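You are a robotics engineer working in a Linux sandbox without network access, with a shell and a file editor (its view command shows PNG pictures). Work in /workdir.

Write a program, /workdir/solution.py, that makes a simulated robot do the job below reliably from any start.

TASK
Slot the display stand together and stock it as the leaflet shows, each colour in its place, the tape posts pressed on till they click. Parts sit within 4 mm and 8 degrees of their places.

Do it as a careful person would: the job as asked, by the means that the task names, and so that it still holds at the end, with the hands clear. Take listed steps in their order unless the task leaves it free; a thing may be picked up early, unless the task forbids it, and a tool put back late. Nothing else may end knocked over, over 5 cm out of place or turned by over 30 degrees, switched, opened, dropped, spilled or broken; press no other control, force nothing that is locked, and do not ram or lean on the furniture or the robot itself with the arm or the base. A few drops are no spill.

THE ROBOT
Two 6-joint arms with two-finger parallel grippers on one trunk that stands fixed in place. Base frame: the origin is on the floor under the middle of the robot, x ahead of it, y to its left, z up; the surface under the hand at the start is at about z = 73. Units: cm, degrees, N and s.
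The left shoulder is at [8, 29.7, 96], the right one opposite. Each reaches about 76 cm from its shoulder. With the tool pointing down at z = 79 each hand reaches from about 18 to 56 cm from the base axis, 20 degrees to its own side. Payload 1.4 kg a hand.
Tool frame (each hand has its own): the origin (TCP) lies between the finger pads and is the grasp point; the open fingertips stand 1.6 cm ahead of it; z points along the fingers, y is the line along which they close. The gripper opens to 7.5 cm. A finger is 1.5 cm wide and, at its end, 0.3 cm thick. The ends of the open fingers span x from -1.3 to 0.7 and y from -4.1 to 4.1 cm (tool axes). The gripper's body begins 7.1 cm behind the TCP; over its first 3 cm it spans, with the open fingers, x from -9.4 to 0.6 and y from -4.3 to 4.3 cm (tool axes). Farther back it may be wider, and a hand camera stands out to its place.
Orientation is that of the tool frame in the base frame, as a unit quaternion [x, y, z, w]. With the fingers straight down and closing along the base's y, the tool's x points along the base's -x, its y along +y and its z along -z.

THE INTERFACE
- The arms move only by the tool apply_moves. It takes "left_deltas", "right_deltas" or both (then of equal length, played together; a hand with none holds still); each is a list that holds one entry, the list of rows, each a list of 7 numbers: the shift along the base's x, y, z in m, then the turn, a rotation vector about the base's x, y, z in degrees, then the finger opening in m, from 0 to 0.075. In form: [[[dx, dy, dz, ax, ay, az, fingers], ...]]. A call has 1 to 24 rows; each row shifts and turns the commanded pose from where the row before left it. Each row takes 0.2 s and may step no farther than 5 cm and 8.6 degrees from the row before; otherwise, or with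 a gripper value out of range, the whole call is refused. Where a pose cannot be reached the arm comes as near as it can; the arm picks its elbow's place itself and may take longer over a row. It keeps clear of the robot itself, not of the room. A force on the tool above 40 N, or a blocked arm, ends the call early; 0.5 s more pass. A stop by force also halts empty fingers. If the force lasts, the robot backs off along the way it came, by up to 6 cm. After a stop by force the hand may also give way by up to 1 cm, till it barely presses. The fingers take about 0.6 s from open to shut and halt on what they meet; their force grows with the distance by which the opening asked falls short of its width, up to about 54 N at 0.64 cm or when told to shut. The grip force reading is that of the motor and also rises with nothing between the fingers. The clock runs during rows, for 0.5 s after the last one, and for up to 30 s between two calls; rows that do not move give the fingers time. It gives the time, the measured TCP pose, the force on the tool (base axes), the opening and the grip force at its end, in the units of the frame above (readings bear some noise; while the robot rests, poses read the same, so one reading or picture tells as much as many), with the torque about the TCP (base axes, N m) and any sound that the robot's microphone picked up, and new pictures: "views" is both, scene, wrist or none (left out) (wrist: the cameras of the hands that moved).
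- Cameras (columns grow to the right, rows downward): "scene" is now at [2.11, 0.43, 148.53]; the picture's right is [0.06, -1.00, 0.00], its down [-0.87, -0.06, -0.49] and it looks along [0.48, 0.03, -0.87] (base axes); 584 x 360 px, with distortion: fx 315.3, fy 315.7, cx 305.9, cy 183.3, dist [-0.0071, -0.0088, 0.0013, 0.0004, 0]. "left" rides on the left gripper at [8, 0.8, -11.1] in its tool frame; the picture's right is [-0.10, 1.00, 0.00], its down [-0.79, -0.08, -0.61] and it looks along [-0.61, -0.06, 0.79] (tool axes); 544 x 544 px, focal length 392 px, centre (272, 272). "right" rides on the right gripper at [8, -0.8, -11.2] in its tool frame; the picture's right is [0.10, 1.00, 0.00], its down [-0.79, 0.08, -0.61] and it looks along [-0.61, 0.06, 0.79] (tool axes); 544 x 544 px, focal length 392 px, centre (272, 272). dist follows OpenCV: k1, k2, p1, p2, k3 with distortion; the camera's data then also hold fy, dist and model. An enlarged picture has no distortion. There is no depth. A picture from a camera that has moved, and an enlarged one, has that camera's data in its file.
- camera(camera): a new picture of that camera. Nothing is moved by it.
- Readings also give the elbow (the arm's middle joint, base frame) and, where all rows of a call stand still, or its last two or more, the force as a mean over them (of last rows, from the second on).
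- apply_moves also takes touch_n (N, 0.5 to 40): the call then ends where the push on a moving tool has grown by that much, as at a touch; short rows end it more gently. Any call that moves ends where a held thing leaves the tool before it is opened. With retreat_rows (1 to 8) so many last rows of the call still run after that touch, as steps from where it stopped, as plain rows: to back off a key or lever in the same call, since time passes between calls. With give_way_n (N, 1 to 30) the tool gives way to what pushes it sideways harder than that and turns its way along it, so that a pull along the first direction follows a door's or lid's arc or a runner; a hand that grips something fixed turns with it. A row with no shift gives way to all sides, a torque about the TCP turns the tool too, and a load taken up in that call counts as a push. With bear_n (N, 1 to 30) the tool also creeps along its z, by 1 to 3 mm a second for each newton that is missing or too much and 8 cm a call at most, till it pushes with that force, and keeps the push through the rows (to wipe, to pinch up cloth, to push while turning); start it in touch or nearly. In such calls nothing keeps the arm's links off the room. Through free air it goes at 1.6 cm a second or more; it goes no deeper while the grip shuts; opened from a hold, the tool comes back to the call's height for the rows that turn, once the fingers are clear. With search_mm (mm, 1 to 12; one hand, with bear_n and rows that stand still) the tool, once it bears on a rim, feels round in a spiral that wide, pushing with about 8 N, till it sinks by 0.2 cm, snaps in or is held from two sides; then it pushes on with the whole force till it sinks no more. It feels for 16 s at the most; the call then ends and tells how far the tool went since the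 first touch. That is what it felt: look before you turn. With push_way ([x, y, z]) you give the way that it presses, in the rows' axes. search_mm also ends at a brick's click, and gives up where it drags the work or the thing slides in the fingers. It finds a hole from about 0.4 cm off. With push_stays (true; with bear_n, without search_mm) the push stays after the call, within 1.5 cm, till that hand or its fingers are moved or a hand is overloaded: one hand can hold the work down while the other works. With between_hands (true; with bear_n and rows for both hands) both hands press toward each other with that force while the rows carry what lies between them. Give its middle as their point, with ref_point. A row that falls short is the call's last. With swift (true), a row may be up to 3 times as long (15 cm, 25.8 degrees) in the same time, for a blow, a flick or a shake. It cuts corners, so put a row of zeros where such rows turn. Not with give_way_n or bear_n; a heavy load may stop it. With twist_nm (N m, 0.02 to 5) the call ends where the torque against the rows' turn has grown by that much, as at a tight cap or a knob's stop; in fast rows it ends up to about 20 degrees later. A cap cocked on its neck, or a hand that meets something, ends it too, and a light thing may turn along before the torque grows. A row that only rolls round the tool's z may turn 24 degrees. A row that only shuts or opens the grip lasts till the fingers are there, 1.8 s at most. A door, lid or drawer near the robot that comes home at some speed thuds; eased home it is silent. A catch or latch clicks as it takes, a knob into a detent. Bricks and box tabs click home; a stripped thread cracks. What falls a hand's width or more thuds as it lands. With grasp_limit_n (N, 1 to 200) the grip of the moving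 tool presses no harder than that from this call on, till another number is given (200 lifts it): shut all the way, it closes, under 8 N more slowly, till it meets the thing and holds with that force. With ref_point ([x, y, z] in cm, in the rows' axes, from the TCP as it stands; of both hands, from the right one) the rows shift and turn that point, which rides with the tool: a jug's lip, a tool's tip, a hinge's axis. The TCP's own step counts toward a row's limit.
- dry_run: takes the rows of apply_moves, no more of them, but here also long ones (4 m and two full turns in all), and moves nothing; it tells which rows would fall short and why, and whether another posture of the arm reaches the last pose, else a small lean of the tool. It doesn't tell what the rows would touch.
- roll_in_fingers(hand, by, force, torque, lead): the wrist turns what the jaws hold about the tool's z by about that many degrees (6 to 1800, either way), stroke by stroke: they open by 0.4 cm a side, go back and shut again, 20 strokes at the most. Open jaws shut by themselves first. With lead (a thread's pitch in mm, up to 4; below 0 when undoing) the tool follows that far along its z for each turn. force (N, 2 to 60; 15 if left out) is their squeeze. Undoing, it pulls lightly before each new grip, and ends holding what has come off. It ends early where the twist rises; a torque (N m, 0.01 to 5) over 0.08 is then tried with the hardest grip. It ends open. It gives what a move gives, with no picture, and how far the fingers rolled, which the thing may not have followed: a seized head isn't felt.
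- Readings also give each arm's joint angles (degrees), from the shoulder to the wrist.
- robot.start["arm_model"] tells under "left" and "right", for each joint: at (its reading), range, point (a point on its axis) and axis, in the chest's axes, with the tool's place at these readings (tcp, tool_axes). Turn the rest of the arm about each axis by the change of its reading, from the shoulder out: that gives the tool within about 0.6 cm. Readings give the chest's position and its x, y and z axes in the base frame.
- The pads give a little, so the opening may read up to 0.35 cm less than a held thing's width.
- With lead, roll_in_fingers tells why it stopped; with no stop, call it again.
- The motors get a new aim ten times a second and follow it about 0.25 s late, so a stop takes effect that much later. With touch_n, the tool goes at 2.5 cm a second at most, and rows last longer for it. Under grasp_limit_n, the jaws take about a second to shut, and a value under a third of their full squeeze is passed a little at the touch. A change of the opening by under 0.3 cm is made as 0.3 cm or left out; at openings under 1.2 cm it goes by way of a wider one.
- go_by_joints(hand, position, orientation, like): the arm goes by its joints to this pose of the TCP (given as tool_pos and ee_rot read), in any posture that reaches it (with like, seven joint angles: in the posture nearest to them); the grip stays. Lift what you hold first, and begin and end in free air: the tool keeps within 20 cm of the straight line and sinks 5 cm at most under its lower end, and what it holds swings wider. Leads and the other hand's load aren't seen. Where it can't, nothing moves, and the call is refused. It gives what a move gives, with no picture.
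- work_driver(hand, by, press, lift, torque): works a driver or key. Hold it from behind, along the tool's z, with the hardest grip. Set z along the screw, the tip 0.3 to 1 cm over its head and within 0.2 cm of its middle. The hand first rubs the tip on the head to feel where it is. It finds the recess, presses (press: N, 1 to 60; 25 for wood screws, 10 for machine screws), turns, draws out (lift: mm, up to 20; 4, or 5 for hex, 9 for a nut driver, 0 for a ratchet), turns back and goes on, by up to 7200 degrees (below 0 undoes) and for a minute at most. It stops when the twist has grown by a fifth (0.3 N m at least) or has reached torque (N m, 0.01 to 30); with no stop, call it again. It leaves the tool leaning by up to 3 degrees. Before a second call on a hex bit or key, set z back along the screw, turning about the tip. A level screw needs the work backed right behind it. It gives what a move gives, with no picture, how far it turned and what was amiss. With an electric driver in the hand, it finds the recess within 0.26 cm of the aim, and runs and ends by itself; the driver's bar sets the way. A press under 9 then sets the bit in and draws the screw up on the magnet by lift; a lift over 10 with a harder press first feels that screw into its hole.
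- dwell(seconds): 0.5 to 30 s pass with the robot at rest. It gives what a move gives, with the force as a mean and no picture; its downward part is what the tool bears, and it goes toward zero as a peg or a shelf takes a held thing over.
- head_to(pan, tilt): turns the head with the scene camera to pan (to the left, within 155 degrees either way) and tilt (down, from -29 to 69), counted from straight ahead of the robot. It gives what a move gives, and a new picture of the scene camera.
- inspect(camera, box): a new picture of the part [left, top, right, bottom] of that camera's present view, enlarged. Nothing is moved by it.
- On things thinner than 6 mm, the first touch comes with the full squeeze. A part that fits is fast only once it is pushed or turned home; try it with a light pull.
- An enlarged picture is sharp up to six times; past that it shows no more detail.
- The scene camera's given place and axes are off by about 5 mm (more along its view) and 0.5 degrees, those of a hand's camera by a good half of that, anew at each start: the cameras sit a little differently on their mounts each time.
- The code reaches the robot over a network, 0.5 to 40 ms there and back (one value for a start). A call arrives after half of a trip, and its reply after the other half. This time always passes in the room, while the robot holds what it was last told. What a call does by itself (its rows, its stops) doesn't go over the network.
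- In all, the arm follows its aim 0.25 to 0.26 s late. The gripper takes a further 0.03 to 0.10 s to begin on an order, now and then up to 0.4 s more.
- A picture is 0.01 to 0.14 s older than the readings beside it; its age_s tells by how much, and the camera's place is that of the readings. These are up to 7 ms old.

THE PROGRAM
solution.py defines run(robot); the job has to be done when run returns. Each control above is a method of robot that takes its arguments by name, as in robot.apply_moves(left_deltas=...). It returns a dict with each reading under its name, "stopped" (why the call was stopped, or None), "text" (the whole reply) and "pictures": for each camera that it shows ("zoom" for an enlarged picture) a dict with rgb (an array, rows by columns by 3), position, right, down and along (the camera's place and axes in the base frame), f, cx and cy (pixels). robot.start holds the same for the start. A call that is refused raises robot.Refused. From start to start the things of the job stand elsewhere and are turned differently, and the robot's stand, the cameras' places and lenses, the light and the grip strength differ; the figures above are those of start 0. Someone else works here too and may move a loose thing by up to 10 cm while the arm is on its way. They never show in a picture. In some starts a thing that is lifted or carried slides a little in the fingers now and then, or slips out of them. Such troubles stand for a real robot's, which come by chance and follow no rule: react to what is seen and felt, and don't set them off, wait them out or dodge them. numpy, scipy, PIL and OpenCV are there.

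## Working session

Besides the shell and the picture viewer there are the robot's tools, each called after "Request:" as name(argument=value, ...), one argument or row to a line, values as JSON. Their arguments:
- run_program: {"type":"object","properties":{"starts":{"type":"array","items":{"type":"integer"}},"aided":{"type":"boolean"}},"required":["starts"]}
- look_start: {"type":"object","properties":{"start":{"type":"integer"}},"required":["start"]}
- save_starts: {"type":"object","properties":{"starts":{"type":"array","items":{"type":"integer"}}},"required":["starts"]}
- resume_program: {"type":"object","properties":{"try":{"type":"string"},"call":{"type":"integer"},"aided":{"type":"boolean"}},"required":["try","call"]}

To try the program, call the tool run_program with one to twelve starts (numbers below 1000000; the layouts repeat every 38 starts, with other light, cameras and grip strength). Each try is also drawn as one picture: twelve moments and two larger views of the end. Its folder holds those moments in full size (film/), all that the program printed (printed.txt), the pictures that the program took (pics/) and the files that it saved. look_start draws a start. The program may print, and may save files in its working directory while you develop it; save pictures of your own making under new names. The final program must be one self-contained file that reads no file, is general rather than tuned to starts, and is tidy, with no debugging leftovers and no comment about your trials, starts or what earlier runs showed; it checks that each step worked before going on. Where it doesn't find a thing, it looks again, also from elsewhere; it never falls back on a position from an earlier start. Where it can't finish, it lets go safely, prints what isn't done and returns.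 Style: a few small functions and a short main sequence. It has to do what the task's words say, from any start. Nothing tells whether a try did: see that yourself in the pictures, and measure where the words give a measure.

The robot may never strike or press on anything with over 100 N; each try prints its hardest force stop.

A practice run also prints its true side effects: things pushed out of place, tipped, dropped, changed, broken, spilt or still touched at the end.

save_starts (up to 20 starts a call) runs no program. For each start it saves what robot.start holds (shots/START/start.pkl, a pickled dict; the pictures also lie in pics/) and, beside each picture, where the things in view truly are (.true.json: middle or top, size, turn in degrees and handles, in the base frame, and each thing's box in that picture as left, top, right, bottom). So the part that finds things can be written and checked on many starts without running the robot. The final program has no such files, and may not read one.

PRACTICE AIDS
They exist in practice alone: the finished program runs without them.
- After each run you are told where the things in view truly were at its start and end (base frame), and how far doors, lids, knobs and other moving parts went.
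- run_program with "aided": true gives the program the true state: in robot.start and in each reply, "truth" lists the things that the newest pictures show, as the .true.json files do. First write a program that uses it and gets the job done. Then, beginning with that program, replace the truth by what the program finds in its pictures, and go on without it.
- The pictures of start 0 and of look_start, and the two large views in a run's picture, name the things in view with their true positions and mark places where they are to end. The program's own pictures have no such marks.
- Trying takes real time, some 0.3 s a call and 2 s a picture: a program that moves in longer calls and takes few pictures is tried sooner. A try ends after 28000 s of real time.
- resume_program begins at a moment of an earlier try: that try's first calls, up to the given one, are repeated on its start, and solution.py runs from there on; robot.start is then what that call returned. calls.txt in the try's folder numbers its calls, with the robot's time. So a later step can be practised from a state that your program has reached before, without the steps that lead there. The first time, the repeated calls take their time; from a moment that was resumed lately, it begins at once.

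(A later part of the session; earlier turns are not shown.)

```bash
cd /workdir && ls && cat src/a_geom.py && cat src/c_fit.py
```

```text
__pycache__
dev.py
kin.py
kin0.py
mont.py
pics
plot.py
runs
shots
solution.py
src
start0
summ.py
t1.py
t2.py
t3.py
t4.py
t5.py
t6.py
t7.py
t8.py
util.py
import cv2
import numpy as np
from scipy.spatial.transform import Rotation

cv2.setNumThreads(1)
X, Y, Z = np.eye(3)
RNG = np.random.default_rng(0)


# ---------------------------------------------------------------- poses

def rot(axis, degrees):
    return Rotation.from_rotvec(np.asarray(axis, float) * degrees, degrees=True).as_matrix()


def pose(p=(0, 0, 0), R=np.eye(3)):
    T = np.eye(4)
    T[:3, :3], T[:3, 3] = R, p
    return T


def inv(T):
    return pose(-T[:3, :3].T @ T[:3, 3], T[:3, :3].T)


def apply(T, points):
    return np.asarray(points, float) @ T[:3, :3].T + T[:3, 3]


def unit(v):
    return v / np.maximum(np.linalg.norm(v, axis=-1, keepdims=True), 1e-9)


def shifted(T, shift):
    return pose(T[:3, 3] + shift, T[:3, :3])


def twist(step, pivot):
    """The motion that shifts pivot by step[:3] (cm) and turns about it by step[3:] (degrees)."""
    R = rot(step[3:], 1)
    return pose(pivot + step[:3] - R @ pivot, R)


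def gap(A, B):
    """Shift and turn, in base axes, that lead from pose A to pose B."""
    return np.r_[B[:3, 3] - A[:3, 3], Rotation.from_matrix(B[:3, :3] @ A[:3, :3].T).as_rotvec(degrees=True)]


def yaw_of(T):
    return np.degrees(np.arctan2(T[1, 0], T[0, 0]))


def tilt_of(T):
    return np.degrees(np.arccos(np.clip(T[2, 2], -1, 1)))


def wrap(angle, period=360):
    return (angle + period / 2) % period - period / 2
# ---------------------------------------------------------------- shapes and their edges

class Shape:
    """Points along a part's edges, with the two faces that meet there, and the solids that fill it."""

    def __init__(self, colour, spacing):
        self.colour, self.spacing = unit(np.array(colour, float)), spacing
        self.rows, self.boxes, self.rounds = np.zeros((0, 4, 3)), [], []

    def edge(self, a, b, face1, face2):
        length = np.linalg.norm(b - a)
        count = max(1, round(length / self.spacing * (1.5 if length < 4 else 1)))
        for share in (np.arange(count) + 0.5) / count:
            self.rows = np.r_[self.rows, [[a + share * (b - a), unit(b - a), face1, face2]]]

    def rim(self, corners, face, hole=False):
        """The border of a flat face, or of a hole in it; the corners run anticlockwise about face."""
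        corners = np.array(corners, float)
        for a, b in zip(corners, np.roll(corners, -1, 0)):
            self.edge(a, b, face, unit(np.cross(b - a, face)) * (-1 if hole else 1))

    def plate(self, corners, across):
        """A flat outline, anticlockwise about across, drawn out by that vector."""
        corners, face = np.array(corners, float), unit(across)
        self.rim(corners + across, face)
        self.rim(corners[::-1], -face)
        for a, b, c in zip(np.roll(corners, 1, 0), corners, np.roll(corners, -1, 0)):
            if np.cross(b - a, c - b) @ face > 0.7 * np.linalg.norm(b - a) * np.linalg.norm(c - b):
                self.edge(b, b + across, unit(np.cross(b - a, face)), unit(np.cross(c - b, face)))

    def block(self, half_x, half_y, low, high):
        self.plate(square(0, 0, half_x, half_y, low), Z * (high - low))
        self.boxes.append([(-half_x, -half_y, low), (half_x, half_y, high)])

    def circle(self, x, y, z, radius, face, hole=False):
        for angle in np.linspace(0, 360, max(12, round(11 * radius / self.spacing)), endpoint=False):
            out = rot(Z, angle) @ X
            self.rows = np.r_[self.rows, [[[x, y, z] + radius * out, np.cross(Z, out), face, -out if hole else out]]]

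    def cylinder(self, x, y, radius, low, high):
        self.circle(x, y, high, radius, Z)
        self.circle(x, y, low, radius, -Z)
        self.rounds.append((x, y, radius, low, high))

    def seen_from(self, eye):
        """Edge points turned to the eye: place, direction, the way into the part, and whether both sides show it."""
        point, along, face1, face2 = self.rows.transpose(1, 0, 2)
        ray = unit(eye - point)
        shows1, shows2 = (face1 * ray).sum(1), (face2 * ray).sum(1)
        rows = np.c_[point, along, np.where((shows1 > shows2)[:, None], -face2, -face1),
                     np.minimum(shows1, shows2) > 0, face1 + face2][np.maximum(shows1, shows2) > 0.06]
        for x, y, radius, low, high in self.rounds:
            to = eye[:2] - [x, y]
            spread = np.degrees(np.arccos(min(1, radius / np.linalg.norm(to))))
            for out in (rot(Z, s * spread) @ unit(np.r_[to, 0]) for s in (-1, 1)):
                for z in np.linspace(low + 0.15, high - 0.15, round(2 * (high - low) / self.spacing) + 1):
                    rows = np.r_[rows, [np.r_[[x, y, z] + radius * out, Z, -out, 0, out]]]
        return rows

    def hides(self, eye, points):
        ray, hidden = points - eye, np.zeros(len(points), bool)
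        ray = np.where(abs(ray) < 1e-9, 1e-9, ray)
        for low, high in self.boxes:
            a, b = (low - eye) / ray, (high - eye) / ray
            hidden |= np.minimum(a, b).max(1).clip(0) < np.maximum(a, b).min(1).clip(max=1)
        for x, y, radius, low, high in self.rounds:
            off, flat = eye[:2] - [x, y], (ray[:, :2] ** 2).sum(1)
            mid = -(ray[:, :2] @ off) / flat
            half = np.sqrt(np.maximum(mid ** 2 - (off @ off - radius ** 2) / flat, 0))
            a, b = (low - eye[2]) / ray[:, 2], (high - eye[2]) / ray[:, 2]
            hidden |= np.maximum(mid - half, np.minimum(a, b)).clip(0) < np.minimum(mid + half, np.maximum(a, b)).clip(max=1)
        return hidden


def square(x, y, half_x, half_y, z):
    return [(x - half_x, y - half_y, z), (x + half_x, y - half_y, z), (x + half_x, y + half_y, z), (x - half_x, y + half_y, z)]


# ---------------------------------------------------------------- pictures and fitting

class View:
    """A picture with its camera: T holds the camera's right, down and along axes and its place."""

    def __init__(self, picture, gain=1.0):
        self.f, self.centre = picture["f"], np.array([picture["cx"], picture["cy"]]) - 0.5
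        self.rgb = (picture["rgb"] * gain).astype(np.float32)
        if "dist" in picture:
            lens = np.array([[self.f, 0, self.centre[0]], [0, picture["fy"], self.centre[1]], [0, 0, 1]])
            plain = np.array([[self.f, 0, self.centre[0]], [0, self.f, self.centre[1]], [0, 0, 1]])
            self.rgb = cv2.undistort(self.rgb, lens, picture["dist"], None, plain)
        axes = np.array([picture[k] for k in ("right", "down", "along")]).T
        self.T = pose(picture["position"], Rotation.from_matrix(axes).as_matrix())
        self.smooth = cv2.GaussianBlur(self.rgb, (0, 0), 0.8)
        self.free = np.zeros(self.rgb.shape[:2], np.uint8)
        self.free[3:-3, 3:-3] = 1

    def pixels(self, points):
        local = apply(inv(self.T), points)
        return self.centre + self.f * local[..., :2] / np.maximum(local[..., 2:], 0.5)

    def on_level(self, pixel, z):
        """The point at height z that shows at this pixel."""
        ray = self.T[:3, :3] @ np.r_[(np.asarray(pixel) - self.centre) / self.f, 1]
        return self.T[:3, 3] + ray * (z - self.T[2, 3]) / ray[2]

    def sample(self, image, pixels):
        pixels = pixels.astype(np.float32)
        return cv2.remap(image, pixels[..., 0], pixels[..., 1], cv2.INTER_LINEAR)

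    def cover(self, points, margin):
        """Leave out the part of the picture that a convex solid with these corners hides."""
        hull = cv2.convexHull(self.pixels(points).clip(-4000, 4000).astype(np.int32))
        cv2.fillConvexPoly(self.free, hull, 0)
        cv2.polylines(self.free, [hull], True, 0, 2 * margin)


def visible_edges(view, bodies, others):
    """The bodies' edge points that should show in the view, in base axes, with their colours."""
    eye, found = view.T[:3, 3], []
    for shape, T in bodies:
        rows = shape.seen_from(apply(inv(T), eye))
        R = T[:3, :3].T
        found.append(np.c_[apply(T, rows[:, :3]), rows[:, 3:6] @ R, rows[:, 6:9] @ R, rows[:, 9],
                           rows[:, 10:] @ R, np.tile(shape.colour, (len(rows), 1))])
    rows = np.concatenate(found)
    rows = rows[apply(inv(view.T), rows[:, :3])[:, 2] > 3]
    if len(rows):
        rows = rows[view.sample(view.free, view.pixels(rows[None, :, :3]))[0] > 0]
    for shape, T in list(bodies) + list(others):
        rows = rows[~shape.hides(apply(inv(T), eye), apply(inv(T), rows[:, :3] + 0.06 * rows[:, 10:13]))]
    return rows


def edge_search(view, rows, pivot, reach):
    """Looks across each expected edge. Gives how a twist moves it, and the edges found: worth and offset."""
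    point, steps = rows[:, :3], np.arange(-reach - 3, reach + 4)
    at = view.pixels(point)
    along = unit(view.pixels(point + 0.01 * rows[:, 3:6]) - at)
    across = along[:, ::-1] * [1, -1]
    across *= np.where(((view.pixels(point + 0.01 * rows[:, 6:9]) - at) * across).sum(1) < 0, -1, 1)[:, None]
    push = np.stack([((view.pixels(point + 0.01 * axis) - at) * across).sum(1) * 100 for axis in (X, Y, Z)], 1)
    slope = np.c_[push, np.radians(np.cross(point - pivot, push))]
    line = at[:, None] + steps[:, None] * across[:, None]
    left, mid, right = (view.sample(view.smooth, line + s * along[:, None]) for s in (-1.5, 0, 1.5))
    colour = (left + mid + right) / 3
    change = np.linalg.norm(colour[:, 2:] - colour[:, :-2], axis=2)
    before, peak, after = change[:, 1:-3], change[:, 2:-2], change[:, 3:-1]
    askew = np.linalg.norm(left - right, axis=2)[:, 3:-3] / 1.5
    contrast = peak / (np.linalg.norm(colour[:, 3:-3], axis=2) + 40)
    worth = ((peak > before) & (peak >= after)) * contrast ** 2 / (contrast ** 2 + 0.05 ** 2)
    worth *= np.exp(-(askew / (0.55 * peak + 1e-6)) ** 2) * (peak > 4)
    alike = np.exp(-(1 - (unit(colour) * rows[:, None, 13:16]).sum(2)) / 0.018)
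    worth *= 0.2 + 0.8 * alike[:, 6:] * np.where(rows[:, 9:10] > 0, np.sqrt(alike[:, :-6]), 1)
    worth *= view.sample(view.free, line[:, 3:-3])
    offset = steps[3:-3] + 0.5 * (before - after) / np.minimum(before - 2 * peak + after, -1e-6)
    return slope, worth.astype(np.float32), np.where(worth > 0, offset, 0).astype(np.float32)


def settle(slope, worth, offset, guesses, widths, start):
    """Draws each guess to the edges near it, with a narrowing window. Gives guesses, scores and information."""
    reach, index = worth.shape[1] // 2, np.arange(len(slope))
    share = min(1, 60 / len(slope))
    for width in widths:
        kernel = np.exp(-0.5 * (np.arange(-int(3 * width), int(3 * width) + 1) / width) ** 2)[None].astype(np.float32)
        mass, moment = (cv2.filter2D(a, -1, kernel, borderType=cv2.BORDER_CONSTANT) for a in (worth, worth * offset))
        for _ in range(3):
            column = np.rint(guesses @ slope.T + reach).astype(int).clip(0, 2 * reach)
            near = mass[index, column].clip(0)
            weight = near / (near + 0.3) * share / (0.4 * width) ** 2
            facts = np.einsum("hn,ni,nj->hij", weight, slope, slope, optimize=True) + np.eye(slope.shape[1])
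            pull = (weight * moment[index, column] / (near + 1e-6)) @ slope - start
            guesses = np.linalg.solve(facts, pull[..., None])[..., 0]
    return guesses, near.clip(max=1).sum(1) * share - 0.35 * ((guesses + start) ** 2).sum(1), facts


def best_guess(slope, worth, offset, start):
    """Tries many poses within the doubt and keeps the one that meets the most edges."""
    reach = worth.shape[1] // 2
    width = max(2.0, reach / 12)
    spread = cv2.GaussianBlur(worth, (6 * int(width) + 1, 1), width).clip(max=0.4 / width)
    guesses = RNG.normal(size=(2500, slope.shape[1])) * RNG.uniform(0.3, 1.4, (2500, 1)) - start
    some = RNG.permutation(len(slope))[:300]
    column = np.rint(guesses @ slope[some].T + reach).astype(int).clip(0, 2 * reach)
    guesses = np.r_[guesses[np.argsort(-spread[some, column].sum(1))[:50]], [0 * start]]
    guesses, scores, _ = settle(slope, worth, offset, guesses, np.geomspace(1.3 * width, 1.3, 4), start)
    return guesses[scores.argmax()]


class Fit:
    """The motion, within doubt (6 x n, a twist about pivot for each sigma), that lays the bodies on the pictures."""

    def __init__(self, views, bodies, pivot, doubt, others=()):
        state, self.motion = np.zeros(doubt.shape[1]), np.eye(4)
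        self.match, self.count, self.spread = 0.0, 0, doubt @ doubt.T
        for stage in range(5):
            moved = [(shape, self.motion @ T) for shape, T in bodies]
            seen = [(view, visible_edges(view, moved, others)) for view in views]
            seen = [(view, rows) for view, rows in seen if len(rows) > 3]
            if sum(len(rows) for _, rows in seen) < 12:
                return
            centre = apply(self.motion, pivot)
            if stage == 0:
                slope = np.concatenate([edge_search(view, rows, centre, 1)[0] for view, rows in seen]) @ doubt
                wide = int(np.clip(3 * np.percentile(np.linalg.norm(slope, axis=1), 85), 10, 110))
            reach = (wide, max(10, wide // 2), 10, 6, 6)[stage]
            slope, worth, offset = map(np.concatenate, zip(*(edge_search(view, rows, centre, reach) for view, rows in seen)))
            slope = slope @ doubt
            if stage < 2:
                state = state + best_guess(slope, worth, offset, state)
            else:
                step, _, facts = settle(slope, worth, offset, 0 * state[None], (2.0, 1.2) if stage == 2 else (1.0,), state)
                state = state + step[0]
            self.motion = twist(doubt @ state, pivot)
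        self.hits = (worth * (abs(offset - (slope @ step[0])[:, None]) < 1.3)).max(1)
        self.match, self.count = float((self.hits > 0.25).mean()), len(self.hits)
        self.spread, self.state = doubt @ np.linalg.inv(facts[0]) @ doubt.T, state


def doubt(shift, turn):
    """Independent doubts about a pose: cm along and degrees about the base axes."""
    sigma = np.r_[np.ones(3) * shift, np.ones(3) * turn]
    return np.diag(sigma)[:, sigma > 0]
```

```bash
cd /workdir && cat src/d_kin.py && cat solution.py && cat dev.py util.py mont.py summ.py
```

```text
# ---------------------------------------------------------------- the arm's kinematics

LOWEST = np.array([-148, -88, 2, -88, 2, -118.0])
HIGHEST = np.array([173, 118, 175, 88, 178, 118.0])
STIFFNESS = np.array([80, 80, 80, 10, 10, 10.0])  # N m per radian
WRIST_TO_TCP = np.array([4.4, 0, 16.63])


def turn(index, degrees):
    """The rotation about base axis number index."""
    c, s, R = np.cos(np.radians(degrees)), np.sin(np.radians(degrees)), np.eye(3)
    a, b = (index + 1) % 3, (index + 2) % 3
    R[a, a], R[a, b], R[b, a], R[b, b] = c, -s, s, c
    return R


def chain(side, q):
    """Tool pose, and a point on and the axis of each joint. side is 1 for the left arm, -1 for the right."""
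    p, R, points, axes = np.array([6, 30.0 * side, 96]), np.eye(3), [], []
    links = ((2, 0, 0), (0, 0, 26.4), (-6, 0, 24.5), (0, 0, 7.4), (0, 0, 0), (0, 0, 0))
    for angle, index, sign, link in zip(q, (2, 1, 1, 1, 0, 1), (-side, 1, 1, 1, -side, 1), links):
        points.append(p)
        axes.append(sign * R[:, index])
        R = R @ turn(index, sign * angle)
        p = p + R @ link
    R = R @ turn(0, 90 * side)
    return pose(p + R @ WRIST_TO_TCP, R), np.array(points), np.array(axes)


def jacobian(side, q):
    """Shift (cm) and turn (degrees) of the tool for a degree of each joint."""
    T, points, axes = chain(side, q)
    return np.c_[np.radians(np.cross(axes, T[:3, 3] - points)), axes].T


def joints_for(side, T):
    """Joint angles for a tool pose, and the degrees to spare to the nearest limit (below 0: out of reach)."""
    wrist = apply(T, -WRIST_TO_TCP) - [6, 30 * side, 96]
    yaw = np.degrees(np.arctan2(wrist[1], wrist[0]))
    M = turn(2, -yaw) @ T[:3, :3] @ turn(0, -90 * side)
    pitch = np.arctan2(-side * M[0, 1], -side * M[2, 1]) % (2 * np.pi)
    out, up = np.hypot(*wrist[:2]) - 2 - 7.4 * np.sin(pitch), wrist[2] - 7.4 * np.cos(pitch)
    upper, fore = 26.4, np.hypot(6, 24.5)
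    stretch = (out ** 2 + up ** 2 - upper ** 2 - fore ** 2) / (2 * upper * fore)
    bend = np.arccos(np.clip(stretch, -1, 1))
    shoulder = np.arctan2(out, up) - np.arctan2(fore * np.sin(bend), upper + fore * np.cos(bend))
    elbow = bend + np.arctan2(6, 24.5)
    q = np.r_[-side * yaw, np.degrees([shoulder, elbow, pitch - shoulder - elbow, np.arccos(np.clip(M[1, 1], -1, 1)),
                                       np.arctan2(-side * M[1, 0], side * M[1, 2])])]
    return q, min((q - LOWEST).min(), (HIGHEST - q).min(), np.degrees(bend) - 22 - 100 * max(0, stretch - 1))


def pointing(azimuth, lean):
    """Fingers down, then leant outward by lean toward azimuth; they close along a level line."""
    return turn(2, azimuth) @ turn(1, -lean) @ np.diag([-1.0, 1, -1])
import pickle
for f in ['a_geom','d_kin']: exec(open(f'/workdir/src/{f}.py').read())
np.set_printoptions(precision=2,suppress=True,linewidth=170)
LOG=[]
class Arm:
    def __init__(s,robot,hand):
        s.robot,s.hand,s.side=robot,hand,1 if hand=='left' else -1
        s.grip=.075
        s.lag=np.array([[-.45,-1.7,-.8,-.7,-.8,-.6],[.4,1.6,.5,.7,.8,.6]])
    def read(s,r):
        q=np.delete(r[s.hand+'_joint angles'],2)
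        T=pose(r[s.hand+'_tool_pos'],Rotation.from_quat(r[s.hand+'_ee_rot']).as_matrix())
        w=np.array([60,60,60,14,14,14.]);J=jacobian(s.side,q)*w[:,None]
        s.q=q+np.linalg.solve(J.T@J+200*np.eye(6),J.T@(gap(chain(s.side,q)[0],T)*w))
        s.T=chain(s.side,s.q)[0];return r
    def jump(s,T):
        s.read(s.robot.go_by_joints(hand=s.hand,position=T[:3,3],orientation=Rotation.from_matrix(T[:3,:3]).as_quat()))
        s.aim=joints_for(s.side,T)[0]
    def play(s,path):
        rows=[];A=chain(s.side,s.aim)[0];q0=s.q
        for q in path:
            B=chain(s.side,q)[0];g=gap(A,B);rows.append(np.r_[g[:3]/100,g[3:],s.grip]);A=B
        s.aim=path[-1]
        r=s.read(s.robot.apply_moves(**{s.hand+'_deltas':[rows]}))
        LOG.append((s.tag,q0,np.array(path),s.q))
    def step(s,goal,n,hold=1,small=.12,learn=.6):
        d=goal-s.q;way=(d>0).astype(int);lag=np.where(abs(d)>small,s.lag[way,range(6)],s.lag.mean(0))
        q0=s.q
        s.play([s.q+lag+d*k/n for k in range(n+1)]+[goal+lag]*hold)
        for j in range(6):
            if abs(d[j])>small and (s.q[j]-q0[j])*np.sign(d[j])>.25: s.lag[way[j],j]+=learn*(s.aim[j]-s.q[j]-s.lag[way[j],j])
            elif abs(d[j])>small: s.lag[way[j],j]+=.1*np.sign(d[j])
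def run(robot):
    rng=np.random.default_rng(1)
    A={h:Arm(robot,h) for h in('left','right')}
    for a in A.values(): a.jump(pose([14,52*a.side,100],pointing(70*a.side,0)))
    a=A['right'];a.jump(pose([40,0,92],pointing(35,25)))
    E={}
    for i in range(36):
        T=pose([rng.uniform(36,47),rng.uniform(-6,6),rng.uniform(81,89)],pointing(rng.uniform(20,50),rng.uniform(25,40)))
        g=joints_for(-1,T)[0];mode=i%3;a.tag=mode
        a.step(joints_for(-1,shifted(T,2*Z))[0],8);e=[]
        for k in range(7):
            if mode==0 or k==0: a.step(g,3)
            elif mode==1:
                a.step(joints_for(-1,shifted(T,1.5*Z))[0],2);a.step(g,4)
            else:
                J=jacobian(-1,a.q);err=gap(a.T,T);w=np.array([10,10,2,.5,.5,.5]);J=J*w[:,None];c=np.diag([.3,3,3,.3,1,1.])**2
                d=np.linalg.solve(J.T@J+c,J.T@(err*w));a.step(a.q+d,1,small=.08)
            e.append(gap(a.T,T))
        E.setdefault(mode,[]).append(e)
    for m,e in E.items():
        e=np.array(e);print(m,'xy',np.sqrt((e[:,:,:2]**2).sum(2).mean(0)),'best',np.sort(np.linalg.norm(e[:,:,:2],axis=2).min(1)),'z',np.sqrt((e[:,:,2]**2).mean(0)),'rot',np.sqrt((e[:,:,3:]**2).sum(2).mean(0)))
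    print(a.lag)
    pickle.dump(LOG,open('log.pkl','wb'))
import json,glob,pickle,time
from PIL import Image
for f in ['a_geom','c_fit']: exec(open(f'/workdir/src/{f}.py').read())
np.set_printoptions(precision=2,suppress=True,linewidth=170)
from util import load
from mont import mont
def draw(view,bodies,others=(),scale=1):
    im=cv2.resize(view.rgb.clip(0,255).astype(np.uint8),None,fx=scale,fy=scale,interpolation=cv2.INTER_CUBIC)
    rows=visible_edges(view,bodies,others)
    if len(rows):
        s,w,o=edge_search(view,rows,np.zeros(3),3)
        ok=(w*(abs(o)<1.3)).max(1)>.25
        for p,k in zip((view.pixels(rows[:,:3])+.5)*scale-.5,ok):
            cv2.circle(im,tuple(np.rint(p*8).astype(int)),8,(0,255,255) if k else (255,0,0),-1,cv2.LINE_AA,3)
    cs,_=cv2.findContours(cv2.resize(view.free,None,fx=scale,fy=scale),cv2.RETR_LIST,cv2.CHAIN_APPROX_SIMPLE)
    cv2.drawContours(im,cs,-1,(0,0,255),1)
    return im
def rect(view,o,u,v,w,h,ppc=40,grid=True):
    a,b=np.meshgrid(np.arange(int(w*ppc))/ppc,np.arange(int(h*ppc))/ppc)
    im=view.sample(view.rgb,view.pixels(np.array(o)+a[...,None]*np.array(u)+b[...,None]*np.array(v))).clip(0,255).astype(np.uint8)
    if grid:
        for i in range(0,im.shape[1],ppc): im[::6,i]=255 if i//ppc%5==0 else 0
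        for i in range(0,im.shape[0],ppc): im[i,::6]=255 if i//ppc%5==0 else 0
    return im
import json,numpy as np,cv2
from PIL import Image
def load(path):
    path=path.replace('.png','')
    d={k:np.array(v) if isinstance(v,list) else v for k,v in json.load(open(path+'.json')).items()}
    d['rgb']=np.array(Image.open(path+'.png').convert('RGB'));return d
def proj(c,p):
    d=np.array(p,float)-c['position'];z=d@c['along']
    return np.stack([c['cx']+c['f']*(d@c['right'])/z,c['cy']+c['f']*(d@c['down'])/z],-1)
def rectify(c,o,u,v,w,h,ppc=40):
    a,b=np.meshgrid((np.arange(int(w*ppc))+.5)/ppc,(np.arange(int(h*ppc))+.5)/ppc)
    P=np.array(o)+a[...,None]*np.array(u)+b[...,None]*np.array(v)
    q=proj(c,P).astype(np.float32)-.5
    return cv2.remap(c['rgb'],q[...,0],q[...,1],cv2.INTER_CUBIC)
import sys
from PIL import Image
def mont(files,out,cols=2,scale=1):
    ims=[Image.open(f).convert('RGB') if isinstance(f,str) else Image.fromarray(f) for f in files]
    ims=[i.resize((int(i.width*scale),int(i.height*scale)),Image.LANCZOS) for i in ims]
    w=max(i.width for i in ims);h=max(i.height for i in ims)
    M=Image.new('RGB',(w*cols,h*((len(ims)+cols-1)//cols)))
    for k,i in enumerate(ims): M.paste(i,(k%cols*w,k//cols*h))
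    M.save(out)
if __name__=='__main__':
    mont(sys.argv[4:],sys.argv[1],int(sys.argv[2]),float(sys.argv[3]))
import json,sys,pickle,glob
for s in range(38):
    th={}
    for c in ['scene','left','right']:
        d=json.load(open(f'shots/{s}/pics/000_{c}.true.json'))
        for t in d['things']:
            th[(t['name'],tuple(t['centre']))]=t
    print('---',s)
    g={}
    for (n,c),t in sorted(th.items()):
        g.setdefault(n,[]).append(f"({c[0]:.0f},{c[1]:.0f},{c[2]:.1f}|{t['yaw']:.0f})" if n in('stand base','stepped side','header sign','stand shelf') else f"({c[0]:.0f},{c[1]:.0f})")
    print('; '.join(f"{n.split()[-1]} {''.join(v)}" for n,v in g.items()))
```

View /workdir/start0/pics/000_scene.png

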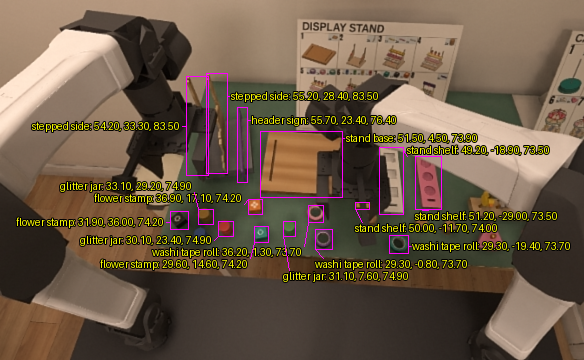

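```bash
cd /workdir && python3 summ.py | cut -c1-330 | head -80; ls runs; ls pics | head -50; cat t7.py
```

```text
--- 0
stamp (30,15)(32,36)(37,17); jar (30,23)(31,8)(33,29); sign (56,23,76.4|12); base (52,4,73.9|-90); shelf (49,-19,73.5|0)(50,-12,74.0|0)(51,-29,73.5|0); side (54,33,83.5|-78)(55,28,83.5|-78); roll (29,-19)(29,-1)(36,1)
--- 1
stamp (40,5)(41,10)(49,11); jar (36,13)(41,-8)(46,16); sign (66,13,76.4|5); base (56,-5,73.9|-90); shelf (50,-41,73.5|4)(55,-32,73.5|0)(56,-22,74.0|0); side (65,23,83.5|-85)(66,18,83.5|-85); roll (33,-43)(38,-22)(41,-16)
--- 2
stamp (36,-8)(42,-6)(42,29); jar (35,19)(41,12)(42,22); sign (57,15,76.4|-4); base (56,-5,73.9|-92); shelf (56,-40,73.5|6)(56,-23,74.0|-1)(56,-31,73.5|0); side (58,20,83.5|-94)(59,25,83.5|-94); roll (33,-33)(34,-16)(36,-40)
--- 3
stamp (36,29)(44,25)(46,32); jar (31,23)(37,23)(48,38); sign (63,28,76.4|17); base (52,10,73.9|-90); shelf (48,-7,74.0|-1)(50,-16,73.5|1)(51,-24,73.5|0); side (61,38,83.5|-73)(62,33,83.5|-73); roll (28,-1)(29,-29)(33,11)
--- 4
stamp (29,12)(35,30)(38,38); jar (31,5)(31,40)(37,18); sign (51,28,76.4|0); base (52,10,73.9|-90); shelf (50,-8,74.0|7)(51,-24,73.5|0)(51,-16,73.5|0); side (52,34,83.5|-90)(52,38,83.5|-90); roll (30,-27)(31,-14)(35,10)
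--- 5
stamp (46,-19)(47,-1)(49,5); jar (39,16)(40,5)(40,-7); sign (61,11,76.4|-1); base (62,-10,73.9|-90); shelf (60,-46,73.5|2)(61,-29,74.0|-2)(61,-36,73.5|0); side (62,16,83.5|-91)(62,21,83.5|-91); roll (39,-19)(44,-27)(46,-11)
--- 6
stamp (35,20)(37,38)(42,16); jar (35,11)(37,31)(42,7); sign (56,28,76.4|3); base (56,10,73.9|-90); shelf (53,-23,73.5|2)(56,-16,73.5|0)(56,-8,74.0|0); side (56,38,83.5|-87)(57,33,83.5|-87); roll (34,-13)(34,-3)(36,4)
--- 7
stamp (41,-6)(45,23)(46,10); jar (39,23)(40,9)(40,-26); sign (61,13,76.4|-2); base (62,-6,73.9|-90); shelf (60,-31,73.5|2)(61,-22,74.0|4)(61,-39,73.5|0); side (62,18,83.5|-92)(62,23,83.5|-92); roll (39,-12)(41,-45)(43,-37)
--- 8
stamp (22,14)(26,20)(29,37); jar (28,4)(31,31)(37,32); sign (54,28,76.4|1); base (46,11,73.9|-89); shelf (44,-27,73.5|-8)(45,-18,73.5|-5)(45,-6,74.0|3); side (55,33,83.5|-89)(55,38,83.5|-89); roll (26,-23)(28,-7)(28,-15)
--- 9
stamp (40,16)(41,8)(44,31); jar (36,6)(39,21)(40,-14); sign (64,20,76.4|4); base (56,2,73.9|-91); shelf (56,-35,73.5|-3)(56,-26,73.5|0)(56,-18,74.0|0); side (64,30,83.5|-86)(64,25,83.5|-86); roll (32,-14)(33,-22)(36,-35)
--- 10
stamp (42,18)(43,12)(50,22); jar (42,-10)(44,25)(47,34); sign (66,25,76.4|-5); base (61,4,73.9|-88); shelf (58,-30,73.5|-11)(61,-21,73.5|2)(61,-13,74.0|0); side (67,30,83.5|-95)(67,35,83.5|-95); roll (41,-1)(42,-32)(43,-17)
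--- 11
stamp (29,13)(34,4)(39,26); jar (30,-11)(34,-2)(39,17); sign (56,15,76.4|-6); base (52,-6,73.9|-90); shelf (51,-41,73.5|-7)(51,-31,73.5|0)(51,-23,74.0|0); side (57,20,83.5|-96)(58,25,83.5|-96); roll (30,-22)(34,-33)(36,-9)
--- 12
stamp (35,-19)(38,11)(42,20); jar (34,22)(35,-12)(40,29); sign (57,12,76.4|-10); base (56,-6,73.9|-87); shelf (53,-38,73.5|-2)(56,-31,73.5|0)(56,-23,74.0|0); side (59,17,83.5|-100)(60,22,83.5|-100); roll (35,-43)(36,-26)(37,-36)
--- 13
stamp (34,13)(34,19)(38,25); jar (29,19)(29,-7)(34,31); sign (53,22,76.4|12); base (50,4,73.9|-91); shelf (50,-13,74.0|-1)(51,-30,73.5|6)(51,-21,73.5|0); side (51,32,83.5|-78)(52,27,83.5|-78); roll (31,-27)(34,-14)(36,-6)
--- 14
stamp (48,21)(51,13)(55,21); jar (37,20)(39,-4)(41,26); sign (68,15,76.4|-1); base (60,-4,73.9|-84); shelf (58,-43,73.5|6)(60,-23,74.0|3)(61,-32,73.5|1); side (69,20,83.5|-91)(69,25,83.5|-91); roll (38,-13)(41,-42)(43,-27)
--- 15
stamp (30,16)(37,29)(37,10); jar (30,29)(32,37)(38,4); sign (54,23,76.4|7); base (52,4,73.9|-90); shelf (51,-30,73.5|-3)(51,-21,73.5|0)(51,-13,74.0|0); side (53,33,83.5|-83)(54,28,83.5|-83); roll (28,-31)(35,-13)(37,-4)
--- 16
stamp (46,-17)(46,13)(50,6); jar (40,8)(40,-4)(43,20); sign (65,10,76.4|-5); base (61,-11,73.9|-92); shelf (61,-29,74.0|0)(61,-44,73.5|0)(61,-36,73.5|0); side (66,14,83.5|-95)(67,19,83.5|-95); roll (42,-48)(42,-27)(44,-34)
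--- 17
stamp (41,25)(46,24)(49,31); jar (33,3)(34,28)(40,18); sign (61,18,76.4|-11); base (56,-1,73.9|-93); shelf (56,-34,73.5|0)(56,-26,73.5|0)(56,-18,74.0|0); side (63,23,83.5|-101)(64,28,83.5|-101); roll (36,-8)(37,-31)(39,-18)
--- 18
stamp (37,36)(37,13)(43,10); jar (41,22)(42,36)(43,3); sign (57,25,76.4|-3); base (56,4,73.9|-90); shelf (56,-29,73.5|0)(56,-21,73.5|0)(56,-13,74.0|0); side (58,30,83.5|-93)(58,35,83.5|-93); roll (35,1)(37,-19)(39,-29)
--- 19
stamp (25,3)(30,19)(32,4); jar (24,10)(28,-11)(34,30); sign (48,20,76.4|5); base (46,-0,73.9|-90); shelf (46,-34,73.5|0)(46,-26,73.5|0)(46,-18,74.0|0); side (48,30,83.5|-85)(48,25,83.5|-85); roll (24,-24)(29,-34)(32,-3)
--- 20
stamp (42,16)(45,28)(47,4); jar (39,9)(41,31)(42,4); sign (66,19,76.4|12); base (62,-0,73.9|-90); shelf (60,-18,74.0|3)(61,-27,73.5|1)(61,-34,73.5|0); side (64,28,83.5|-78)(65,24,83.5|-78); roll (41,-25)(42,-13)(43,-38)
--- 21
stamp (24,31)(26,21)(31,37); jar (23,39)(37,19)(59,12); sign (44,26,76.4|3); base (44,3,73.9|-89); shelf (44,-20,73.5|-1)(46,-29,73.5|0)(46,-13,74.0|0); side (44,36,83.5|-87)(44,31,83.5|-87); roll (25,-21)(27,4)(31,-33)
--- 22
stamp (26,32)(28,25)(29,6); jar (30,-2)(32,18)(35,23); sign (54,22,76.4|-6); base (46,4,73.9|-90); shelf (45,-13,74.0|2)(46,-29,73.5|-4)(46,-21,73.5|0); side (55,27,83.5|-96)(56,32,83.5|-96); roll (23,-8)(26,-34)(29,-18)
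--- 23
stamp (36,25)(36,11)(46,16); jar (36,20)(38,-6)(38,1); sign (61,16,76.4|-4); base (56,-6,73.9|-90); shelf (54,-31,73.5|-4)(56,-39,73.5|0)(56,-23,74.0|0); side (62,21,83.5|-94)(62,26,83.5|-94); roll (34,-34)(34,-17)(40,-41)
--- 24
stamp (35,4)(41,19)(45,24); jar (35,17)(38,-1)(47,18); sign (62,14,76.4|-8); base (55,-5,73.9|-89); shelf (56,-39,73.5|0)(56,-31,73.5|0)(56,-23,74.0|0); side (63,19,83.5|-98)(64,24,83.5|-98); roll (33,-12)(35,-24)(40,-40)
--- 25
stamp (40,12)(41,-10)(51,16); jar (42,23)(43,3)(47,-4); sign (65,14,76.4|11); base (62,-7,73.9|-89); shelf (58,-31,73.5|-1)(61,-39,73.5|0)(61,-23,74.0|0); side (64,24,83.5|-79)(65,19,83.5|-79); roll (40,-17)(41,-25)(48,-45)
--- 26
stamp (36,25)(37,10)(42,-2); jar (35,17)(35,-5)(46,19); sign (61,16,76.4|-5); base (56,-6,73.9|-90); shelf (56,-39,73.5|0)(56,-31,73.5|0)(56,-23,74.0|0); side (62,20,83.5|-95)(62,25,83.5|-95); roll (39,-23)(40,-12)(41,-35)
--- 27
stamp (28,12)(28,27)(30,34); jar (25,6)(27,0)(34,24); sign (49,29,76.4|-20); base (45,9,73.9|-89); shelf (46,-25,73.5|6)(46,-16,73.5|0)(46,-8,74.0|0); side (51,33,83.5|-110)(53,38,83.5|-110); roll (23,-15)(29,-7)(30,-17)
--- 28
stamp (42,25)(44,8)(54,29); jar (38,9)(40,15)(45,19); sign (67,18,76.4|1); base (62,-0,73.9|-90); shelf (58,-29,73.5|-1)(60,-18,74.0|3)(61,-36,73.5|3); side (67,28,83.5|-89)(67,23,83.5|-89); roll (38,-3)(40,-24)(42,-32)
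--- 29
stamp (46,34)(49,14)(58,30); jar (45,-11)(49,21)(50,27); sign (73,24,76.4|6); base (66,4,73.9|-90); shelf (65,-21,73.5|3)(66,-29,73.5|0)(66,-13,74.0|0); side (73,34,83.5|-84)(73,28,83.5|-84); roll (42,11)(43,-23)(43,-32)
--- 30
stamp (31,-6)(38,-7)(40,7); jar (29,5)(30,-12)(34,18); sign (56,8,76.4|15); base (52,-10,73.9|-90); shelf (50,-28,74.0|-4)(51,-43,73.5|2)(51,-36,73.5|0); side (54,18,83.5|-75)(56,13,83.5|-75); roll (31,-38)(33,-29)(35,-48)
--- 31
stamp (34,20)(42,24)(50,18); jar (34,4)(37,34)(42,16); sign (65,18,76.4|2); base (56,-0,73.9|-90); shelf (56,-34,73.5|0)(56,-26,73.5|0)(56,-18,74.0|0); side (65,28,83.5|-88)(65,23,83.5|-88); roll (35,-39)(36,-26)(38,-11)
--- 32
stamp (32,6)(38,20)(43,25); jar (37,-6)(39,12)(41,6); sign (61,14,76.4|20); base (56,-6,73.9|-90); shelf (56,-41,73.5|-11)(56,-23,74.0|-2)(56,-31,73.5|0); side (58,23,83.5|-70)(60,18,83.5|-70); roll (37,-13)(39,-44)(40,-21)
--- 33
stamp (40,23)(43,10)(46,23); jar (38,10)(38,6)(42,16); sign (59,16,76.4|1); base (56,-6,73.9|-90); shelf (54,-42,73.5|-10)(55,-24,74.0|-3)(56,-31,73.5|0); side (59,26,83.5|-89)(59,21,83.5|-89); roll (31,-17)(37,-31)(38,-15)
--- 34
stamp (47,30)(47,-9); jar (40,13)(40,-6)(45,19)(51,23); sign (71,17,76.4|-2); base (62,-0,73.9|-90); shelf (60,-27,73.5|-1)(61,-38,73.5|10)(61,-17,74.0|3); side (72,22,83.5|-92)(72,27,83.5|-92); roll (39,-15)(40,-33)(41,-22)
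--- 35
stamp (32,30)(40,33)(42,11); jar (34,11)(35,4)(38,25); sign (55,25,76.4|-9); base (56,4,73.9|-90); shelf (54,-12,74.0|3)(56,-29,73.5|0)(56,-21,73.5|0); side (56,30,83.5|-99)(57,34,83.5|-99); roll (32,-6)(39,-20)(40,-4)
--- 36
stamp (39,4)(49,14)(52,26); jar (38,23)(41,30)(45,-16); sign (67,14,76.4|3); base (62,-5,73.9|-90); shelf (59,-43,73.5|2)(60,-23,74.0|-1)(61,-31,73.5|0); side (67,24,83.5|-87)(67,19,83.5|-87); roll (40,-23)(42,-45)(46,-1)
--- 37
stamp (40,7)(46,14)(50,32); jar (40,14)(48,6)(48,22); sign (64,22,76.4|-3); base (62,4,73.9|-90); shelf (55,-14,74.0|2)(60,-31,73.5|0)(60,-22,73.5|7); side (65,27,83.5|-93)(66,32,83.5|-93); roll (37,-14)(39,-22)(47,-2)
002_start1
004_start0
005_start0
006_start1
006_start2
006_start21
006_start29
006_start34
006_start38
007_start38
008_start38
008_start76
009_start38
010_start38
011_start38
012_start38
013_start38
013_start76
from kin import *
def ok(h,p,R):
    q=ik(h,p,R)
    return -99 if q is None else min((q-LO).min()-5,(HI-q).min()-5,q[2]-46)
def tool(az,th): return rot(Z,az)@rot(Y,-th)@DOWN
def rng(h,ps,az):
    g=[th for th in range(0,75,5) if min(ok(h,p,tool(az,th)) for p in ps)>0]
    return f'{g[0]}-{g[-1]}' if g else '--'
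for yaw in(0,-12):
  for xb in(40,43,46,49):
    for yb in(-8,-3,2,7):
        B=np.array([xb,yb,74.8]);Rb=rot(Z,yaw)
        P=lambda *v:[B+Rb@np.array(v)+[0,0,dz] for dz in(0,3.5)]
        az=lambda h,p:np.degrees(np.arctan2(p[1]-30*SIDE[h],p[0]-6))
        print(yaw,xb,yb,'sideR',rng('left',P(-1,-9.5,5),yaw),'top',rng('right',P(4,0,11),yaw+90),'topL',rng('left',P(4,0,11),yaw-90),'head',rng('left',P(7.9,0,19.5),yaw-90),'head+3',rng('left',P(7.9,3,19.5),yaw-90),
          'postR',rng('right',P(4,5.6,13),az('right',P(4,5.6,13)[0])),'postL',rng('left',P(4,-5.6,13),az('left',P(4,-5.6,13)[0])),'stampL',rng('left',P(-6.5,-5.6,5.5),yaw),'stampR',rng('right',P(-6.5,5.6,5.5),yaw))
print('shelf pick',[(x,y,rng('right',[[x,y,74.7]],0)) for x,y in((46,-13),(56,-8),(61,-13),(66,-13),(66,-29),(61,-46))])
print('head pick',[(x,y,rng('left',[[x,y,78.3],[x,y,84]],a)) for x,y,a in((44,26,0),(61,11,0),(65,10,-5),(73,23.5,6),(70,23.5,6),(71,17,0),(68,17,0),(65,14,11))])
print('side pick',[(x,y,rng('left',[[x,y,80],[x,y,84]],a)) for x,y,a in((43,31,0),(61,16,0),(65,14,-5),(72,28.5,6),(71,22,0),(64,19,11))])
print('strip',[(x,y,rng('right',[[x-5,y-10.9,75.5],[x-5,y-10.9,79]],0),rng('left',[[x-5,y+10.9,75.5],[x-5,y+10.9,79]],0)) for x,y in((66.5,4.5),(61.5,-10.5),(56,10),(44,0))])
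```

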